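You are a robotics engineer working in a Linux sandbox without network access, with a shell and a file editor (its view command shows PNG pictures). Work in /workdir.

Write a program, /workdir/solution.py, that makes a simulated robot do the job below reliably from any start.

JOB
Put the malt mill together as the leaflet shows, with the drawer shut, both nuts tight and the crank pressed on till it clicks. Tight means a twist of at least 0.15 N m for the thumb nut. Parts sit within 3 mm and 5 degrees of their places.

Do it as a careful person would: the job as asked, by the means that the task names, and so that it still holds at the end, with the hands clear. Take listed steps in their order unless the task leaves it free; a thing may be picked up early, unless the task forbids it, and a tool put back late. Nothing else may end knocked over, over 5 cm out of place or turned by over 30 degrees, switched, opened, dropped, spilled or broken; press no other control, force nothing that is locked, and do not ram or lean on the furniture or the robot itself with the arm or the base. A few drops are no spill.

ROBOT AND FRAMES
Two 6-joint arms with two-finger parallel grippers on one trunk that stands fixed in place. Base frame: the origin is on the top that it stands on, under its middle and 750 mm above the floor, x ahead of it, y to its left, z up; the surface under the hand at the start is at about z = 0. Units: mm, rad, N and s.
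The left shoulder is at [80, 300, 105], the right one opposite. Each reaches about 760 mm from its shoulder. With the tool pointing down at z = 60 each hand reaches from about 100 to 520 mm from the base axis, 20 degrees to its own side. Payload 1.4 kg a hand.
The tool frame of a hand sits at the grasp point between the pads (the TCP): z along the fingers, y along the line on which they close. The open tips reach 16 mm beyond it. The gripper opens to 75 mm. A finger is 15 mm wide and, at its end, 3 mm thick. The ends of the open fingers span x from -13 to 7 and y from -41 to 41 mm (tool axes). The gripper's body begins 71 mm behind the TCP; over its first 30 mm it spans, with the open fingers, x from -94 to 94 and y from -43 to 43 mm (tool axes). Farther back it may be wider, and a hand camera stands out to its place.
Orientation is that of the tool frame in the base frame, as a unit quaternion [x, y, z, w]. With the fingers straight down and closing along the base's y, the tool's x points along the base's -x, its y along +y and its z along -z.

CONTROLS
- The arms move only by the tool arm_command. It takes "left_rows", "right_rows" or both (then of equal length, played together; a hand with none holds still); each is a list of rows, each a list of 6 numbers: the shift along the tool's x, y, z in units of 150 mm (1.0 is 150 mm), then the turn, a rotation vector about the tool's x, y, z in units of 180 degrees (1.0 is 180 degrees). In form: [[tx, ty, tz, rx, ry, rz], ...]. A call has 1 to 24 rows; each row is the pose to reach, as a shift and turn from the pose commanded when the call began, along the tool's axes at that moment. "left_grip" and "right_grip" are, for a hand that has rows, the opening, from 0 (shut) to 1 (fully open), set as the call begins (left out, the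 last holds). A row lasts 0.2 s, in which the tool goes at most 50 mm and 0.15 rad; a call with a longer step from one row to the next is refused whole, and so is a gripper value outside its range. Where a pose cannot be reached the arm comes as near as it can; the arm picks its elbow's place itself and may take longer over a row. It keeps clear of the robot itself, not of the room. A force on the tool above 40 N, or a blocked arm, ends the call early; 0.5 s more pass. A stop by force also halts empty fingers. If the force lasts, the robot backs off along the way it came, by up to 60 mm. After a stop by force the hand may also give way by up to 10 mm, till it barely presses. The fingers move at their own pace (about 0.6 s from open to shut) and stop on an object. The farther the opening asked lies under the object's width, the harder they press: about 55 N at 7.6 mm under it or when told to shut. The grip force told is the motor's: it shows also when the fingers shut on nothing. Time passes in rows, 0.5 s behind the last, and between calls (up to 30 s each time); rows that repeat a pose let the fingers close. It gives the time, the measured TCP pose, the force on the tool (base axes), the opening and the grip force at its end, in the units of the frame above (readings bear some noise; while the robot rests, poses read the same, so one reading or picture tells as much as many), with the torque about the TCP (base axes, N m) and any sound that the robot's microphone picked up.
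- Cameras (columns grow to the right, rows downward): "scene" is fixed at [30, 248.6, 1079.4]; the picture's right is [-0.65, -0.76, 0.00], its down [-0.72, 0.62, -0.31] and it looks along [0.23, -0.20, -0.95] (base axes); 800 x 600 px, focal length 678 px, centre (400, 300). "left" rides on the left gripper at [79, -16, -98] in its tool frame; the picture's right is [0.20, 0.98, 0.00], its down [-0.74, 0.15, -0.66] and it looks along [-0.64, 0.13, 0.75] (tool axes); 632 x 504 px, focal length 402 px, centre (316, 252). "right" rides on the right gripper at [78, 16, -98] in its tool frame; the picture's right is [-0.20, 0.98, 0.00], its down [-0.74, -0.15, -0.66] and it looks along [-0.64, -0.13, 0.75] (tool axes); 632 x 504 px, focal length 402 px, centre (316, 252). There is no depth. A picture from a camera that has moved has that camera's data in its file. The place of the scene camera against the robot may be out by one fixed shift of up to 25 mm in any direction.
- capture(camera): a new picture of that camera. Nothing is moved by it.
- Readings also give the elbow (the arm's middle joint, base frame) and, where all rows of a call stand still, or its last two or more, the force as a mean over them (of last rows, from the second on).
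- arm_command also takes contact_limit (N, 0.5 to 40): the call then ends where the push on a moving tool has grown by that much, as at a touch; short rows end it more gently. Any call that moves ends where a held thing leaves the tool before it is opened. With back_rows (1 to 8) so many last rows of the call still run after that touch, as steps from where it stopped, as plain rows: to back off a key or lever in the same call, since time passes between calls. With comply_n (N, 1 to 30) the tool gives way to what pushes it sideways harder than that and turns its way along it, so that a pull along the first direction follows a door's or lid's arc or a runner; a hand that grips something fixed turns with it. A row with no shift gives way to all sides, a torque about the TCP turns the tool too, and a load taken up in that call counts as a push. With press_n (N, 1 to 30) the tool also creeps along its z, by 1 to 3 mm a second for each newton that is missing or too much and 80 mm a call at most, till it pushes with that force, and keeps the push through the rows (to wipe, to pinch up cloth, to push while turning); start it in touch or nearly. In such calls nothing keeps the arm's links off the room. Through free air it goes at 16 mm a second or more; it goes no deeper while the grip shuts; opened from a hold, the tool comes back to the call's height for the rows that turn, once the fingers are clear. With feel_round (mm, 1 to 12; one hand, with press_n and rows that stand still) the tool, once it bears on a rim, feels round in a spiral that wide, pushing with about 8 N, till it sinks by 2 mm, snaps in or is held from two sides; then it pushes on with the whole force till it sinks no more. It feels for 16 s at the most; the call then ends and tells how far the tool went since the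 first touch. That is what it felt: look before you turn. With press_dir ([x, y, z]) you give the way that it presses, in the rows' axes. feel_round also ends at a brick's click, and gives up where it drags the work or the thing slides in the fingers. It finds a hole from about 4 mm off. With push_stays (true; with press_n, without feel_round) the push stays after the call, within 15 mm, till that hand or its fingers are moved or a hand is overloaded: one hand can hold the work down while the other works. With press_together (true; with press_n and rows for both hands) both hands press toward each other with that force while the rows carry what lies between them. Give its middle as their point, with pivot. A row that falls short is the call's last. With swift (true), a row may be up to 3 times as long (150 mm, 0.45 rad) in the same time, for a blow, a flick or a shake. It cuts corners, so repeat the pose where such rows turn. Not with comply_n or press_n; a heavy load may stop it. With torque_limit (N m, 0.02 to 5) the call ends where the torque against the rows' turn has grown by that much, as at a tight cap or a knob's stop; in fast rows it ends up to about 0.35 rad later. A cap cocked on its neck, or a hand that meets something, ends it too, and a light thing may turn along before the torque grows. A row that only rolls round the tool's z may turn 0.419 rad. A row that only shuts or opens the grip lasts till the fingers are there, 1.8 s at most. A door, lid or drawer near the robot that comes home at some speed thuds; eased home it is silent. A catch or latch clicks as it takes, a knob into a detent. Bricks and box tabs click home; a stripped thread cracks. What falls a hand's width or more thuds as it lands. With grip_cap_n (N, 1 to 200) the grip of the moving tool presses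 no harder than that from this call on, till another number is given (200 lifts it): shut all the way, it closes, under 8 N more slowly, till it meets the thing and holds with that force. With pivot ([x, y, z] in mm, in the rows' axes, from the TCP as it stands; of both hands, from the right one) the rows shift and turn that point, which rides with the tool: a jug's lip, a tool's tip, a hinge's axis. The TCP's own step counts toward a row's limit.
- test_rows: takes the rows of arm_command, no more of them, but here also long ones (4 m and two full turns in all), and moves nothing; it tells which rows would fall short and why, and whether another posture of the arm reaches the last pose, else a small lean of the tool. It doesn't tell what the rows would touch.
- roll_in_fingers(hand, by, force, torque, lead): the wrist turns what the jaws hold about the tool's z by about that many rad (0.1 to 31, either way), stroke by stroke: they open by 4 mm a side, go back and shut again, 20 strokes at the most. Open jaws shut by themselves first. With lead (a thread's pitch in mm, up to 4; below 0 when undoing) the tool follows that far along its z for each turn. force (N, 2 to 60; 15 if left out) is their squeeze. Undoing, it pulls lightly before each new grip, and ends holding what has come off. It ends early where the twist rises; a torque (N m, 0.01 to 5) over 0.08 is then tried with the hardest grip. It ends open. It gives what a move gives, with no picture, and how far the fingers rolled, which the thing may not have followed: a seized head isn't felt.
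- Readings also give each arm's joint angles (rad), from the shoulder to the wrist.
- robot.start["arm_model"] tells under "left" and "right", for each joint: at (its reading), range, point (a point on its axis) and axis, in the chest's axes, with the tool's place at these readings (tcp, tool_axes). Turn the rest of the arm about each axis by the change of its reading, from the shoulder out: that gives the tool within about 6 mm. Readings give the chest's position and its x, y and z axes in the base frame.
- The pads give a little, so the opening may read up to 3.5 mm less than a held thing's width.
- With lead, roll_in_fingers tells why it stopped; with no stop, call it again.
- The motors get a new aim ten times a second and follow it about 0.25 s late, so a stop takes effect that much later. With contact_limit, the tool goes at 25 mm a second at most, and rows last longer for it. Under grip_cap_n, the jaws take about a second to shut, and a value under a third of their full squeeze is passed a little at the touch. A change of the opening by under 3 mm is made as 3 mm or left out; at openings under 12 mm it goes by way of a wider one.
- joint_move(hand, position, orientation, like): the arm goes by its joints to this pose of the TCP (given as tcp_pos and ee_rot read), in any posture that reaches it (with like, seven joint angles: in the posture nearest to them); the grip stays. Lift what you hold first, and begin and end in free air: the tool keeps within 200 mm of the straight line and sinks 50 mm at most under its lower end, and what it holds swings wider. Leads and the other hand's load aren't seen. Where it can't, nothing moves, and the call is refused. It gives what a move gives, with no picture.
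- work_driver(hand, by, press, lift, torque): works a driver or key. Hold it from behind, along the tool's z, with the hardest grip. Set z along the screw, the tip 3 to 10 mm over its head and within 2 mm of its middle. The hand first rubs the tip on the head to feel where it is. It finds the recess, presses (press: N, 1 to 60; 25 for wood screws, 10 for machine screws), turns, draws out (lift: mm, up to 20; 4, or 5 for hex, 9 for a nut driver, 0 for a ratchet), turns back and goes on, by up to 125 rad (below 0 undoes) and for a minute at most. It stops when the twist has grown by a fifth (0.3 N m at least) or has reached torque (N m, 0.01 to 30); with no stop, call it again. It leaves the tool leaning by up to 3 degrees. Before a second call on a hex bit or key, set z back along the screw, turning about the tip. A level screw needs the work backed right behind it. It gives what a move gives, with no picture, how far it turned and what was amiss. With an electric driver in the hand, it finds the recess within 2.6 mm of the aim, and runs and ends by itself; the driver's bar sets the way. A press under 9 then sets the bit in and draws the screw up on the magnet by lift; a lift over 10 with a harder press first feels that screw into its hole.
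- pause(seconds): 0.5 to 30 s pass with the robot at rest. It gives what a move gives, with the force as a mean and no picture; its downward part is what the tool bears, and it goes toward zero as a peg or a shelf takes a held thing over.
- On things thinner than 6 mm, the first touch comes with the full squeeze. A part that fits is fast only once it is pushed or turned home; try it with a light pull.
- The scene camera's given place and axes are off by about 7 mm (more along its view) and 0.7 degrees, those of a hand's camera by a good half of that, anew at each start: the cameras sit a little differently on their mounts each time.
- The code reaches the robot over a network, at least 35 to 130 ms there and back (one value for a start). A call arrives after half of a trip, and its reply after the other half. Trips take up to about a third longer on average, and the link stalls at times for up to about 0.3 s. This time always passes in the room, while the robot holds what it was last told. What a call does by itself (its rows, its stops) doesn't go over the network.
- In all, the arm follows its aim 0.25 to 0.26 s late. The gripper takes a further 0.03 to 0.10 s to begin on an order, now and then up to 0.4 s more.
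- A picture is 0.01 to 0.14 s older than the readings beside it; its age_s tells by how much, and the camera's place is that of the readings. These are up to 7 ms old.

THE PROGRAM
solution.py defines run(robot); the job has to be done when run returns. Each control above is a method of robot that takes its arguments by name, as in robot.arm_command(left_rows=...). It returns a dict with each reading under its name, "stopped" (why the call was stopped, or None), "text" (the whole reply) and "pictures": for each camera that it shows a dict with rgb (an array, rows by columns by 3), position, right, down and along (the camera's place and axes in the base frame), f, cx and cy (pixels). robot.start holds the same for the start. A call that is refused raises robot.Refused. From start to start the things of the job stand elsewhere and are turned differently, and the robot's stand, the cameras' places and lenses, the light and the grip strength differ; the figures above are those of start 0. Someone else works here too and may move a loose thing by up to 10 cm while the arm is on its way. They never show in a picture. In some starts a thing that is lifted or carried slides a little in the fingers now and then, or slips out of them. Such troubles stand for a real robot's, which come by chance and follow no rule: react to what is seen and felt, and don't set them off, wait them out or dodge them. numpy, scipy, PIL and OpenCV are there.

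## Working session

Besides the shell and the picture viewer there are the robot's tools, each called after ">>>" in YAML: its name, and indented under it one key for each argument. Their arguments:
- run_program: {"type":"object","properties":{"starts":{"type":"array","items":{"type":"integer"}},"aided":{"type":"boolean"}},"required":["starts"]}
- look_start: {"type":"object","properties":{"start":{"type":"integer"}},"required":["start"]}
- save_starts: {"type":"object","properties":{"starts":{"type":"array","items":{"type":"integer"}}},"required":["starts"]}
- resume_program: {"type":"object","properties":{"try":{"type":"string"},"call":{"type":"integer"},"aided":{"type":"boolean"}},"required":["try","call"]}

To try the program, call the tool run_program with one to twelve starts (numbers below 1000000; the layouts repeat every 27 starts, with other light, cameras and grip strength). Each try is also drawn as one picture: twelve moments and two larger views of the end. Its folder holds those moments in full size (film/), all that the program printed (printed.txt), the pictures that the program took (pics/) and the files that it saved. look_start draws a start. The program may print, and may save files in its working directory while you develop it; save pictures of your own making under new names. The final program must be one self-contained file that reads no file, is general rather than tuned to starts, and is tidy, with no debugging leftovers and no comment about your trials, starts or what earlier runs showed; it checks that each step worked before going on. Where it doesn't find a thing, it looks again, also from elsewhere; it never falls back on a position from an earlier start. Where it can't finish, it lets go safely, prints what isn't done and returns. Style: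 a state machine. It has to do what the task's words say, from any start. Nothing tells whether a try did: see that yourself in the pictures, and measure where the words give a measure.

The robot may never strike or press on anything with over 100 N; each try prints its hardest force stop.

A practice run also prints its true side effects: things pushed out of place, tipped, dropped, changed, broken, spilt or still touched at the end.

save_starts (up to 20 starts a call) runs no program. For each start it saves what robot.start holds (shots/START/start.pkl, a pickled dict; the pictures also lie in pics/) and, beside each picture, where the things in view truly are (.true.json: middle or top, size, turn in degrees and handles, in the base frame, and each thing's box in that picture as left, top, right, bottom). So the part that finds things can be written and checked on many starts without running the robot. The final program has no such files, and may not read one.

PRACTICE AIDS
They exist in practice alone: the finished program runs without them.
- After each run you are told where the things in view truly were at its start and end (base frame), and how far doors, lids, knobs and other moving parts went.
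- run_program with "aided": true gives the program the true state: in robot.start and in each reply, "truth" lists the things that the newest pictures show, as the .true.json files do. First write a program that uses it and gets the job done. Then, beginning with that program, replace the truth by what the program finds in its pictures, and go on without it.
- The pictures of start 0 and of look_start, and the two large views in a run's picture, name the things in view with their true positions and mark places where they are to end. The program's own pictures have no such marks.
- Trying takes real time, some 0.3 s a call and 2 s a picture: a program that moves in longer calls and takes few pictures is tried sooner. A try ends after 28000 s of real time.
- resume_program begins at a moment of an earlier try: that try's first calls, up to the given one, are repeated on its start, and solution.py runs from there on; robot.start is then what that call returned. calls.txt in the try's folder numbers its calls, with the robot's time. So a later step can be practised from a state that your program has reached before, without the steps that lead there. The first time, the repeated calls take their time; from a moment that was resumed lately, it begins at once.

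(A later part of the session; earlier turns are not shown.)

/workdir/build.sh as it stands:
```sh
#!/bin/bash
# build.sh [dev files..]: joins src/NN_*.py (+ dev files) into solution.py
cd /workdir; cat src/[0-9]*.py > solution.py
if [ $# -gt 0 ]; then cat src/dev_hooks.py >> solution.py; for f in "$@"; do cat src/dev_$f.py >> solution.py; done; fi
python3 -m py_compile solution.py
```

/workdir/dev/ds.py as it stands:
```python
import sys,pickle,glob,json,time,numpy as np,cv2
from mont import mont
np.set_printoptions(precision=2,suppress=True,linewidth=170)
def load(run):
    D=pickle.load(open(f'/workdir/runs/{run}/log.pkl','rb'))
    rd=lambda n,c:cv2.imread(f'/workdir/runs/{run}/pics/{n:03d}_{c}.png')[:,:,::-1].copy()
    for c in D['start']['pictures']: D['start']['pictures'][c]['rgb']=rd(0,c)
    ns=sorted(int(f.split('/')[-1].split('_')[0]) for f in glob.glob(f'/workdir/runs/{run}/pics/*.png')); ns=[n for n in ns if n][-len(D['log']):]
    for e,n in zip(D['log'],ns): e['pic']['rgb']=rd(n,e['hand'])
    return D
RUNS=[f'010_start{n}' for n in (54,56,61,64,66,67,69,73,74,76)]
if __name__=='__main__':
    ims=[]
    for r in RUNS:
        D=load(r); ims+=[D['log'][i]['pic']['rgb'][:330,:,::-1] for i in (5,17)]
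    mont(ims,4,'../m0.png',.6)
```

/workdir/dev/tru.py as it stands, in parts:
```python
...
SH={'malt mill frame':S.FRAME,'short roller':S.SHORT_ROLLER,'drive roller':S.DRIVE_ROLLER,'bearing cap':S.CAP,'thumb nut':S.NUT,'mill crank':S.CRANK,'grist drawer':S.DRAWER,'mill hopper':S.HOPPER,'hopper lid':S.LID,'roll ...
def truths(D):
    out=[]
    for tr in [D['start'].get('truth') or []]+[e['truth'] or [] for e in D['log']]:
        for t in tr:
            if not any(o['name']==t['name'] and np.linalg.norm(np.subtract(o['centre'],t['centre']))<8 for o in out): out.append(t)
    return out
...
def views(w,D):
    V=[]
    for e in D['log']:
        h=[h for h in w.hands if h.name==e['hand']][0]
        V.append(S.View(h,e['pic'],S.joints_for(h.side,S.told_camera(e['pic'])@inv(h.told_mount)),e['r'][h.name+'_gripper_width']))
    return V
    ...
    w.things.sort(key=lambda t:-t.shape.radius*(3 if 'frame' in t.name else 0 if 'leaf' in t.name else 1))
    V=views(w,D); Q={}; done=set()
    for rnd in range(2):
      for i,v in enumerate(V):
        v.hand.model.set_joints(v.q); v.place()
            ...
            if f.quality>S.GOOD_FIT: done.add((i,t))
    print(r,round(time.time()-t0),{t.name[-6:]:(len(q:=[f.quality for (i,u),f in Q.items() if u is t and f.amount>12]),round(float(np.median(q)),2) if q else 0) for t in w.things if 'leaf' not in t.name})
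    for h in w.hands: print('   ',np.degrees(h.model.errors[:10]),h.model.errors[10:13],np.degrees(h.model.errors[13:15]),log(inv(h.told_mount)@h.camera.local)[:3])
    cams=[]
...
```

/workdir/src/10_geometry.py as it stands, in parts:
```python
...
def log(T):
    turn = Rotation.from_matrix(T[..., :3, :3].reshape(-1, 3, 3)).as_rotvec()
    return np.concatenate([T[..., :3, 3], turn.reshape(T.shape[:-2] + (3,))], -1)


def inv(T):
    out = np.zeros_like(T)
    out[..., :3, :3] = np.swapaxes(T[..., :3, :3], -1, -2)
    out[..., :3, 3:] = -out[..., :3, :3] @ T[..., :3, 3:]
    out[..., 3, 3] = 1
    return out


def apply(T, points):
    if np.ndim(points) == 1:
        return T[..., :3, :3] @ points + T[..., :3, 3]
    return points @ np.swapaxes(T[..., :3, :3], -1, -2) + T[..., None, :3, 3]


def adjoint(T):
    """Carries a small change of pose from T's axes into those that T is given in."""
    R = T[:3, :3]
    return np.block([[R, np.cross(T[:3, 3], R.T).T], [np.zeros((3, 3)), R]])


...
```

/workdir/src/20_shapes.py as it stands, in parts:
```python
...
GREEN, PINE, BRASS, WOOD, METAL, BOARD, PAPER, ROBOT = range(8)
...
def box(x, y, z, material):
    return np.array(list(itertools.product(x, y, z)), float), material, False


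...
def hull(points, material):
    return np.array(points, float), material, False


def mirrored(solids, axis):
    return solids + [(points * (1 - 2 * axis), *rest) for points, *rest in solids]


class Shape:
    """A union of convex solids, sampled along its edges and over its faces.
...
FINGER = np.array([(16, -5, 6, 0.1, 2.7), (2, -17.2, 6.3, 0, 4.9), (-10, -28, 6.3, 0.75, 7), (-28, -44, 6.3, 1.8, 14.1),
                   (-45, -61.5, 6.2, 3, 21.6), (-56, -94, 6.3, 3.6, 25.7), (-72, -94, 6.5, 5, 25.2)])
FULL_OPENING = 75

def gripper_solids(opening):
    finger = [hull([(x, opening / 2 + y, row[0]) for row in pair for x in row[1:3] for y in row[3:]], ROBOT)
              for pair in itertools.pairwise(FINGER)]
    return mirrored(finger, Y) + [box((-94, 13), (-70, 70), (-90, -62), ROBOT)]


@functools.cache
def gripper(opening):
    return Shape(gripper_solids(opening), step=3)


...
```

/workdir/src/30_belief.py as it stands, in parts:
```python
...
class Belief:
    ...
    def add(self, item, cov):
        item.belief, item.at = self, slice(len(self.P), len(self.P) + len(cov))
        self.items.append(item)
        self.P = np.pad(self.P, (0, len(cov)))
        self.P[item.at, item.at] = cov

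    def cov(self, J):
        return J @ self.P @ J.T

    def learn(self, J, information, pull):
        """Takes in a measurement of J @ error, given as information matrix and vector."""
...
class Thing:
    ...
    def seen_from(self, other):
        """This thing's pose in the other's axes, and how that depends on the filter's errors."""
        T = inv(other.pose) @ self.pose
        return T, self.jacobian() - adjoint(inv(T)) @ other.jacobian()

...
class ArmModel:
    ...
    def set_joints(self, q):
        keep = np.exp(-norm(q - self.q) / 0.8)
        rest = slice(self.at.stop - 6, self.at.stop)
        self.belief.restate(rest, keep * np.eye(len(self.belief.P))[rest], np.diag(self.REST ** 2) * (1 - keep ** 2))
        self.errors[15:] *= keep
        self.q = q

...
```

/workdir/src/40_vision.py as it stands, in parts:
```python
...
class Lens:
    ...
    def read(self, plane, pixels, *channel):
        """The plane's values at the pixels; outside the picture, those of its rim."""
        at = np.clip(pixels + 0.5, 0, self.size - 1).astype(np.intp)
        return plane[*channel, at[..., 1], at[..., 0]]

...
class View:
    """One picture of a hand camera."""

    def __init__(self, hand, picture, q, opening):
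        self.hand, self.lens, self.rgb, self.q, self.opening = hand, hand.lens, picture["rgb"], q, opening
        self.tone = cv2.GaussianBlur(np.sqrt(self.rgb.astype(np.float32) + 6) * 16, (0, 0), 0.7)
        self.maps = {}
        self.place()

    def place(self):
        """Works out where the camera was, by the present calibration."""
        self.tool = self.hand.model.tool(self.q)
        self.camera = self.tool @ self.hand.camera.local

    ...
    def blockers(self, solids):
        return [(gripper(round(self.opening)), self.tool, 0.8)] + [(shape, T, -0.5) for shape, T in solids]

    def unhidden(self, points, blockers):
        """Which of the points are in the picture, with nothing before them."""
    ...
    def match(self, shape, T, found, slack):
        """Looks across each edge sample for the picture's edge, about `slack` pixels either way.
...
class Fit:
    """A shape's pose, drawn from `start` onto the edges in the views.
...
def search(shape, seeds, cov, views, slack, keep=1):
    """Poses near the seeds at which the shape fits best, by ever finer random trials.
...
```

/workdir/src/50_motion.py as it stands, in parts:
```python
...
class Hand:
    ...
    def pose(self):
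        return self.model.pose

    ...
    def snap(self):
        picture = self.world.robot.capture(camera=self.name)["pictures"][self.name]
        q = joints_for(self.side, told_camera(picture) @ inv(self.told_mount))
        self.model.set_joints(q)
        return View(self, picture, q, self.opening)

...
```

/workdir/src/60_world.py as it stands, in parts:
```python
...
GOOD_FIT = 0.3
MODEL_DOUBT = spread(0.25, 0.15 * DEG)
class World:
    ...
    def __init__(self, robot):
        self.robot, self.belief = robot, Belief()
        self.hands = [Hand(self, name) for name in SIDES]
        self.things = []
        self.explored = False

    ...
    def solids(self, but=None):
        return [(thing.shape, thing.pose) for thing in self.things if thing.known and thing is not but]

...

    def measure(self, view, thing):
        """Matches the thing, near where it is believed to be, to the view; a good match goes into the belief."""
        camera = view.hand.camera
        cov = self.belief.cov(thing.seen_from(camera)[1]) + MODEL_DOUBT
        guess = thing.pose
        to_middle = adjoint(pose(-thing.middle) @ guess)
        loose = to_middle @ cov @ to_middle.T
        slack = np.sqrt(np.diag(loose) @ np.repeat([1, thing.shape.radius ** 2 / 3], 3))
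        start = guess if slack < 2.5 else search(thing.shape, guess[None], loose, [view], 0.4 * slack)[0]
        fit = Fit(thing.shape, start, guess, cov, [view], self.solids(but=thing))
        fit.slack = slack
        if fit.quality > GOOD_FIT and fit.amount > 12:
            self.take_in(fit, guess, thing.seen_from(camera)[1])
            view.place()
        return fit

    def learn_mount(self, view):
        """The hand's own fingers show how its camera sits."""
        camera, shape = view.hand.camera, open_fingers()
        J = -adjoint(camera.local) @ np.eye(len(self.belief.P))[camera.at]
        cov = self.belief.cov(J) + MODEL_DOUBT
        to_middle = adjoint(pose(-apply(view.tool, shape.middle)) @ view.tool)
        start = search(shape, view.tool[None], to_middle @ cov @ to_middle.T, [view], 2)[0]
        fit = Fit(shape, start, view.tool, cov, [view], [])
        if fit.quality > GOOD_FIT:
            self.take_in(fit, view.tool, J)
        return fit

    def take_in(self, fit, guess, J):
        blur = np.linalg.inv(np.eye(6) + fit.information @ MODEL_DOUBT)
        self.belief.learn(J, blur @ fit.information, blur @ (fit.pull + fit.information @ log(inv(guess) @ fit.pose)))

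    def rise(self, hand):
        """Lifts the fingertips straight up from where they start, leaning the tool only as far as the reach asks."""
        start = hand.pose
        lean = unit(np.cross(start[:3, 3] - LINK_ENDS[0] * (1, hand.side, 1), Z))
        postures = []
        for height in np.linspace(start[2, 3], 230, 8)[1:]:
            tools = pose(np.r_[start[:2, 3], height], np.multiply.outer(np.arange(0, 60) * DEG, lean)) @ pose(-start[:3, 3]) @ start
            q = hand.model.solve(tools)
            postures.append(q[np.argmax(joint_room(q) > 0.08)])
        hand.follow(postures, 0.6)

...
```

```bash
cd /workdir; python3 - <<'EOF'
s=open('src/60_world.py').read()
a=s.index("    def learn_mount"); b=s.index("    def take_in")
s=s[:a]+'''    def learn_mount(self, views):
        """Learns how a camera sits from its open fingers, which alone stay sharp in the mean of its pictures."""
        hand = views[0].hand
        view = View(hand, np.mean([view.rgb for view in views], 0), hand.model.q, None)
        J = -adjoint(hand.camera.local) @ np.eye(len(self.belief.P))[hand.camera.at]
        fit = Fit(OPEN_FINGERS, view.tool, view.tool, self.belief.cov(J), [view], [], (12, 12, 8, 8, 5, 5, 3, 2, 1.3, 1, 1))
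        if fit.quality > GOOD_FIT:
            self.take_in(fit, view.tool, J)
        return fit

'''+s[b:]
open('src/60_world.py','w').write(s)
s=open('src/20_shapes.py').read()
s=s.replace('''def gripper_solids(opening):
    finger = [hull([(x, opening / 2 + y, row[0]) for row in pair for x in row[1:3] for y in row[3:]], ROBOT)
              for pair in itertools.pairwise(FINGER)]
    return mirrored(finger, Y) + [box((-94, 13), (-70, 70), (-90, -62), ROBOT)]


@functools.cache
def gripper(opening):
    return Shape(gripper_solids(opening), step=3)
''','''def finger_solids(opening, sections=FINGER):
    return mirrored([hull([(x, opening / 2 + y, row[0]) for row in pair for x in row[1:3] for y in row[3:]], ROBOT)
                     for pair in itertools.pairwise(sections)], Y)


def gripper_solids(opening):
    return finger_solids(opening) + [box((-94, 13), (-70, 70), (-90, -62), ROBOT)]


OPEN_FINGERS = Shape(finger_solids(FULL_OPENING, FINGER[:5]))


@functools.cache
def gripper(opening):
    return Shape(gripper_solids(opening), step=20)
''')
open('src/20_shapes.py','w').write(s)
s=open('src/40_vision.py').read()
s=s.replace('''    def __init__(self, hand, picture, q, opening):
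        self.hand, self.lens, self.rgb, self.q, self.opening = hand, hand.lens, picture["rgb"], q, opening''','''    def __init__(self, hand, rgb, q, opening):
        self.hand, self.lens, self.rgb, self.q, self.opening = hand, hand.lens, rgb, q, opening''')
s=s.replace('''        return [(gripper(round(self.opening)), self.tool, 0.8)] + [(shape, T, -0.5) for shape, T in solids]''','''        own = [] if self.opening is None else [(gripper(round(self.opening)), self.tool, 0.8)]
        return own + [(shape, T, -0.5) for shape, T in solids]''')
open('src/40_vision.py','w').write(s)
s=open('src/50_motion.py').read()
s=s.replace("View(self, picture, q","View(self, picture[\"rgb\"], q")
open('src/50_motion.py','w').write(s)
s=open('dev/tru.py').read()
s=s.replace("S.View(h,e['pic'],","S.View(h,e['pic']['rgb'],").replace("if not any(o['name']","if t['name'] in SH and not any(o['name']")
s=s.replace("V=views(w,D); Q={}; done=set()","V=views(w,D); Q={}; done=set()\n    for h in w.hands: f=w.learn_mount([v for v in V if v.hand is h]); print('  mount',round(f.quality,2),log(inv(h.told_mount)@h.camera.local)*np.repeat([1,57.3],3),end='')\n    print()")
s=s.replace("@h.camera.local)[:3])","@h.camera.local)*np.repeat([1,57.3],3))").replace("{t.name[-6:]:(len(q:=[f.quality for (i,u),f in Q.items() if u is t and f.amount>12]),round(float(np.median(q)),2) if q else 0) for t in w.things if 'leaf' not in t.name}","np.array([np.median([f.quality for (i,u),f in Q.items() if u is t and f.amount>12]) for t in w.things if 'leaf' not in t.name])")
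open('dev/tru.py','w').write(s)
EOF
./build.sh survey; cd dev; python3 tru.py
```

```text
  mount 0.16 [0. 0. 0. 0. 0. 0.]  mount 0.27 [-0.  0.  0.  0.  0.  0.]
010_start54 9 [0.27 0.32 0.23 0.2  0.25 0.38 0.42 0.28 0.47 0.5  0.32 0.45]
    [-0.9  -0.11 -0.88 -2.39 -2.73 -3.03  0.08  0.22  0.17  1.88] [-10.84  -1.14   5.23] [ 0.34 -0.44] [ 2.09  5.06 -8.01  0.31  0.02 -0.16]
    [-0.34  2.01  1.82 -4.74 -0.39 -3.72 -0.13 -0.04 -0.12  1.  ] [-12.53   2.62  11.83] [-0.83 -0.12] [-2.01  1.67  2.28  0.5  -0.14 -0.06]
  mount 0.23 [ 0. -0.  0.  0.  0.  0.]  mount 0.06 [-0.  0.  0.  0.  0.  0.]
010_start56 5 [0.53 0.32 0.48 0.34 0.5  0.44 0.53 0.46 0.65 0.62 0.64]
    [ 0.13  1.73 -2.14  2.69 -1.45 -3.13  0.09  0.15  0.04  1.66] [ 9.33 -1.43  2.21] [ 0.03 -0.65] [-1.66  2.44 -4.33  0.18 -0.13  0.05]
    [-0.27  0.46 -1.22  3.97 -2.08  4.29  0.06  0.12  0.19  1.03] [13.86 -6.6  -3.58] [-0.42 -0.93] [-1.44  3.61 -5.3   0.3  -0.25 -0.04]
  mount 0.23 [ 0. -0.  0.  0.  0.  0.]  mount 0.05 [-0.  0.  0.  0.  0.  0.]
010_start61 4 [0.49 0.35 0.51 0.58 0.56 0.47 0.48 0.51 0.63 0.62 0.06 0.52]
    [ 0.02  0.1  -0.56  1.52  0.04 -2.17  0.05  0.15  0.33  0.87] [ 7.88 -0.88 -1.72] [ 0.17 -0.7 ] [ 2.37 -1.98 -1.29  0.24  0.02 -0.07]
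    [ 0.05 -0.08 -1.64 -3.44 -1.32  3.83  0.09  0.13  0.02  0.57] [-18.31  -6.18  -0.54] [-0.46 -0.6 ] [ 0.26  0.36 -5.7   0.05  0.17  0.15]
  mount 0.23 [0. 0. 0. 0. 0. 0.]  mount 0.23 [ 0. -0.  0.  0.  0.  0.]
010_start64 5 [0.57 0.34 0.49 0.07 0.47 0.4  0.55 0.46 0.65 0.71 0.57 0.64]
    [-0.44 -0.31  0.36  2.98 -0.68  1.43  0.04  0.16  0.43  1.13] [15.49 -1.02 -2.96] [-0.01 -0.95] [-2.04  1.93 -1.76 -0.01 -0.05  0.02]
    [-0.16 -0.26 -1.18 -0.27 -0.94  1.08  0.08  0.18  0.25  0.65] [-2.   -1.05 -3.41] [-0.21 -0.53] [-1.29  0.38  1.78 -0.1   0.08  0.19]
  mount 0.33 [ 3.03  1.75  0.83 -0.34 -0.06 -0.19]  mount 0.18 [-0.  0.  0.  0.  0.  0.]
010_start66 3 [0.57 0.57 0.46 0.6  0.52 0.38 0.35 0.52 0.37 0.66 0.62]
    [ 0.38  0.44 -0.79 -1.89  1.14  1.26  0.01  0.13  0.07  0.53] [-8.05  0.13 -0.03] [ 0.19 -0.59] [ 2.88  2.36  0.65  0.01  0.   -0.1 ]
    [ 0.26  0.35 -0.56 -1.53  1.12 -0.27  0.05  0.12  0.17  0.73] [-5.72  0.4  -1.14] [ 0.06 -0.89] [ 1.22  1.21  0.73 -0.   -0.07 -0.13]
  mount 0.22 [0. 0. 0. 0. 0. 0.]  mount 0.31 [ 2.21 -1.62 -3.44  0.29  0.35 -0.37]
010_start67 4 [0.58 0.39 0.53 0.56 0.55 0.34 0.44 0.39 0.65 0.68 0.61]
    [ 0.52 -0.55 -1.   -2.95  0.56  0.96  0.05  0.13 -0.09  0.81] [-13.08   0.49  -1.78] [ 0.17 -0.49] [-3.15  4.26 -4.7   0.01 -0.18  0.  ]
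    [ 0.34  0.48 -0.82 -0.61  1.52  3.09  0.08  0.12  0.28  1.45] [-4.59 -0.14  1.42] [-0.16 -1.18] [ 2.42 -1.54 -3.77  0.34  0.52 -0.46]
  mount 0.17 [ 0.  0. -0.  0.  0.  0.]  mount 0.08 [0. 0. 0. 0. 0. 0.]
010_start69 4 [0.52 0.33 0.49 0.59 0.36 0.48 0.46 0.4  0.59]
    [ 0.5  -0.2  -0.81  0.1   1.5   3.5   0.06  0.11  0.38  0.84] [-1.63  0.69 -0.43] [-0.22 -0.97] [ 1.35 -4.68 -7.06  0.35  0.32  0.12]
    [-0.59  0.2  -0.89 -0.57 -2.11 -1.93  0.09  0.09  0.28  0.59] [-3.06 -0.19 -0.62] [-0.39 -0.72] [ 2.72  4.84 -2.48  0.22  0.09 -0.12]
  mount 0.21 [-0.  0.  0.  0.  0.  0.]  mount 0.16 [-0.  0.  0.  0.  0.  0.]
010_start73 4 [0.57 0.35 0.47 0.59 0.33 0.38 0.55 0.42 0.61 0.62]
    [-0.46  0.51 -0.86  1.19 -1.78 -2.07  0.03  0.17  0.33  1.02] [ 6.59  0.97 -1.46] [ 0.21 -0.95] [ 1.45  1.61  1.8   0.07  0.02 -0.05]
    [-0.81 -0.3  -1.53 -3.94 -1.82  4.31  0.06  0.17  0.24  0.68] [-18.17  -3.2   -1.  ] [-0.05 -0.12] [-1.47 -3.27 -0.87 -0.05 -0.5  -0.24]
  mount 0.13 [0. 0. 0. 0. 0. 0.]  mount 0.15 [0. 0. 0. 0. 0. 0.]
010_start74 4 [0.51 0.51 0.44 0.59 0.53 0.53 0.4  0.57 0.38 0.67 0.66]
    [-0.18  1.17 -1.52  2.06 -0.7  -4.93  0.02  0.22  0.03  1.12] [ 6.66 -0.38 -1.42] [-0.16 -0.95] [ 4.04 -0.43 -2.69 -0.   -0.08 -0.2 ]
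    [ 0.06  0.61 -0.49  0.2   1.04  3.91  0.05  0.14  0.45  0.85] [ 0.69 -0.26 -1.58] [ 0.09 -1.3 ] [ 3.08  4.63  0.56 -0.08 -0.11 -0.16]
  mount 0.14 [-0.  0.  0.  0.  0.  0.]  mount 0.21 [-0.  0.  0.  0.  0.  0.]
010_start76 4 [0.49 0.39 0.46 0.55 0.42 0.43 0.45 0.41 0.49 0.65 0.61]
    [ 0.47 -0.4  -1.2  -1.25  1.52  1.96  0.05  0.22  0.37  0.86] [-5.33 -0.29 -0.58] [ 0.12 -0.18] [ 3.61  0.13  3.8   0.14  0.31 -0.1 ]
    [ 0.57  0.04 -0.68  2.82  0.82 -0.92  0.06  0.15  0.21  0.76] [10.74 -0.38 -1.71] [-0.32 -0.43] [1.55 0.23 1.39 0.43 0.3  0.18]
```

```bash
cd /workdir; python3 - <<'EOF'
s=open('src/60_world.py').read()
a=s.index("    def measure"); b=s.index("    def rise")
s=s[:a]+'''    def match(self, views, shape, guess, J, solids):
        """Fits a shape near the guess, whose doubt is that of J @ the belief's errors."""
        cov = self.belief.cov(J) + MODEL_DOUBT
        to_middle = adjoint(pose(-apply(guess, shape.middle)) @ guess)
        loose = to_middle @ cov @ to_middle.T
        slack = np.sqrt(np.diag(loose) @ np.repeat([1, shape.radius ** 2 / 3], 3))
        starts = [guess] if slack < 2.5 else search(shape, guess[None], loose, views, 0.4 * slack, keep=1 + int(slack > 10))
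        fit = max((Fit(shape, start, guess, cov, views, solids) for start in starts), key=lambda fit: fit.quality)
        fit.slack = slack
        return fit

    def take_in(self, fit, guess, J):
        blur = np.linalg.inv(np.eye(6) + fit.information @ MODEL_DOUBT)
        self.belief.learn(J, blur @ fit.information, blur @ (fit.pull + fit.information @ log(inv(guess) @ fit.pose)))

    def measure(self, view, thing, least=GOOD_FIT):
        """Matches the thing, near where it is believed to be, to the view; a good match goes into the belief."""
        J = thing.seen_from(view.hand.camera)[1]
        fit = self.match([view], thing.shape, thing.pose, J, self.solids(but=thing))
        if fit.quality > least and fit.amount > 12:
            self.take_in(fit, thing.pose, J)
            view.place()
        return fit

    def learn_mount(self, views):
        """The open fingers, the same in all of a camera's pictures, show how it sits."""
        hand = views[0].hand
        J = -adjoint(hand.camera.local) @ np.eye(len(self.belief.P))[hand.camera.at]
        fit = self.match([View(hand, view.rgb, hand.model.q, None) for view in views], OPEN_FINGERS, hand.pose, J, [])
        if fit.quality > GOOD_FIT:
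            self.take_in(fit, hand.pose, J)
        return fit

'''+s[b:]
open('src/60_world.py','w').write(s)
s=open('dev/tru.py').read()
a=s.index("    for rnd in range(2):"); b=s.index("    print(r,round")
s=s[:a]+'''    for rnd,least in enumerate((.5,.45,.4,.4,.3)):
      for i,v in enumerate(V):
        v.hand.model.set_joints(v.q); v.place()
        for t in w.things:
            if (i,t) in done or 'leaf' in t.name or (rnd<3 and 'frame' not in t.name): continue
            if v.unhidden(apply(t.pose,t.shape.spots[::8]),v.blockers([])).mean()<(.6,.45,.3,.25,.1)[rnd]: continue
            f=w.measure(v,t,least); Q[i,t]=f
            if f.quality>least: done.add((i,t))
'''+s[b:]
s=s.replace("if v.hand is h])","if v.hand is h][::2])")
open('dev/tru.py','w').write(s)
EOF
./build.sh survey; cd dev; python3 tru.py
```

```text
Traceback (most recent call last):
  File "/workdir/dev/tru.py", line 40, in <module>
    for h in w.hands: f=w.learn_mount([v for v in V if v.hand is h][::2]); print('  mount',round(f.quality,2),log(inv(h.told_mount)@h.camera.local)*np.repeat([1,57.3],3),end='')
                        ~~~~~~~~~~~~~^^^^^^^^^^^^^^^^^^^^^^^^^^^^^^^^^^^^
  File "/workdir/solution.py", line 1030, in learn_mount
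    fit = self.match([View(hand, view.rgb, hand.model.q, None) for view in views], OPEN_FINGERS, hand.pose, J, [])
  File "/workdir/solution.py", line 1008, in match
    starts = [guess] if slack < 2.5 else search(shape, guess[None], loose, views, 0.4 * slack, keep=1 + int(slack > 10))
                                         ~~~~~~^^^^^^^^^^^^^^^^^^^^^^^^^^^^^^^^^^^^^^^^^^^^^^^^^^^^^^^^^^^^^^^^^^^^^^^^^
  File "/workdir/solution.py", line 740, in search
    scores = sum(view.rough_scores(shape, poses, slack) for view in views) - 0.01 * ((changes @ prior) * changes).sum(1)
             ~~~^^^^^^^^^^^^^^^^^^^^^^^^^^^^^^^^^^^^^^^^^^^^^^^^^^^^^^^^^^
  File "/workdir/solution.py", line 740, in <genexpr>
    scores = sum(view.rough_scores(shape, poses, slack) for view in views) - 0.01 * ((changes @ prior) * changes).sum(1)
                 ~~~~~~~~~~~~~~~~~^^^^^^^^^^^^^^^^^^^^^
  File "/workdir/solution.py", line 636, in rough_scores
    maps = self.evidence(slack * self.lens.f / np.median(middle[rows, 2]))
  File "/workdir/solution.py", line 625, in evidence
    self.maps[blur] = (100 * np.array(planes) * self.lens.free_of_gripper(self.hand.camera.local, self.opening)).astype(np.int8)
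                                                ~~~~~~~~~~~~~~~~~~~~~~~~~^^^^^^^^^^^^^^^^^^^^^^^^^^^^^^^^^^^^^^
  File "/workdir/solution.py", line 576, in free_of_gripper
    for points, _, _ in gripper_solids(opening):
                        ~~~~~~~~~~~~~~^^^^^^^^^
  File "/workdir/solution.py", line 376, in gripper_solids
    return finger_solids(opening) + [box((-94, 13), (-70, 70), (-90, -62), ROBOT)]
           ~~~~~~~~~~~~~^^^^^^^^^
  File "/workdir/solution.py", line 371, in finger_solids
    return mirrored([hull([(x, opening / 2 + y, row[0]) for row in pair for x in row[1:3] for y in row[3:]], ROBOT)
                               ~~~~~~~~^~~
TypeError: unsupported operand type(s) for /: 'NoneType' and 'int'
```

```bash
cd /workdir; ls; ls src dev; wc -l src/*; cat build.sh
```

```text
__pycache__
build.sh
comb
dev
m0.png
m1.png
pics
runs
shots
solution.py
src
start0
tab.py
dev:
__pycache__
a.txt
b.txt
base.py
dimfit.py
ds.py
errfit.py
errfit2.py
fake.py
fingfit.py
g4.py
initcams.py
kin0.py
models0.py
mont.py
ortho.py
sfm.py
shape.py
t1.py
t2.py
t3.py
t4.py
tomo.py
tru.py
ws.py

src:
10_geometry.py
20_shapes.py
30_belief.py
40_vision.py
50_motion.py
60_world.py
dev_hooks.py
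dev_survey.py
  160 src/10_geometry.py
  242 src/20_shapes.py
  147 src/30_belief.py
  209 src/40_vision.py
  210 src/50_motion.py
   95 src/60_world.py
   24 src/dev_hooks.py
    7 src/dev_survey.py
 1094 total
#!/bin/bash
# build.sh [dev files..]: joins src/NN_*.py (+ dev files) into solution.py
cd /workdir; cat src/[0-9]*.py > solution.py
if [ $# -gt 0 ]; then cat src/dev_hooks.py >> solution.py; for f in "$@"; do cat src/dev_$f.py >> solution.py; done; fi
python3 -m py_compile solution.py
```

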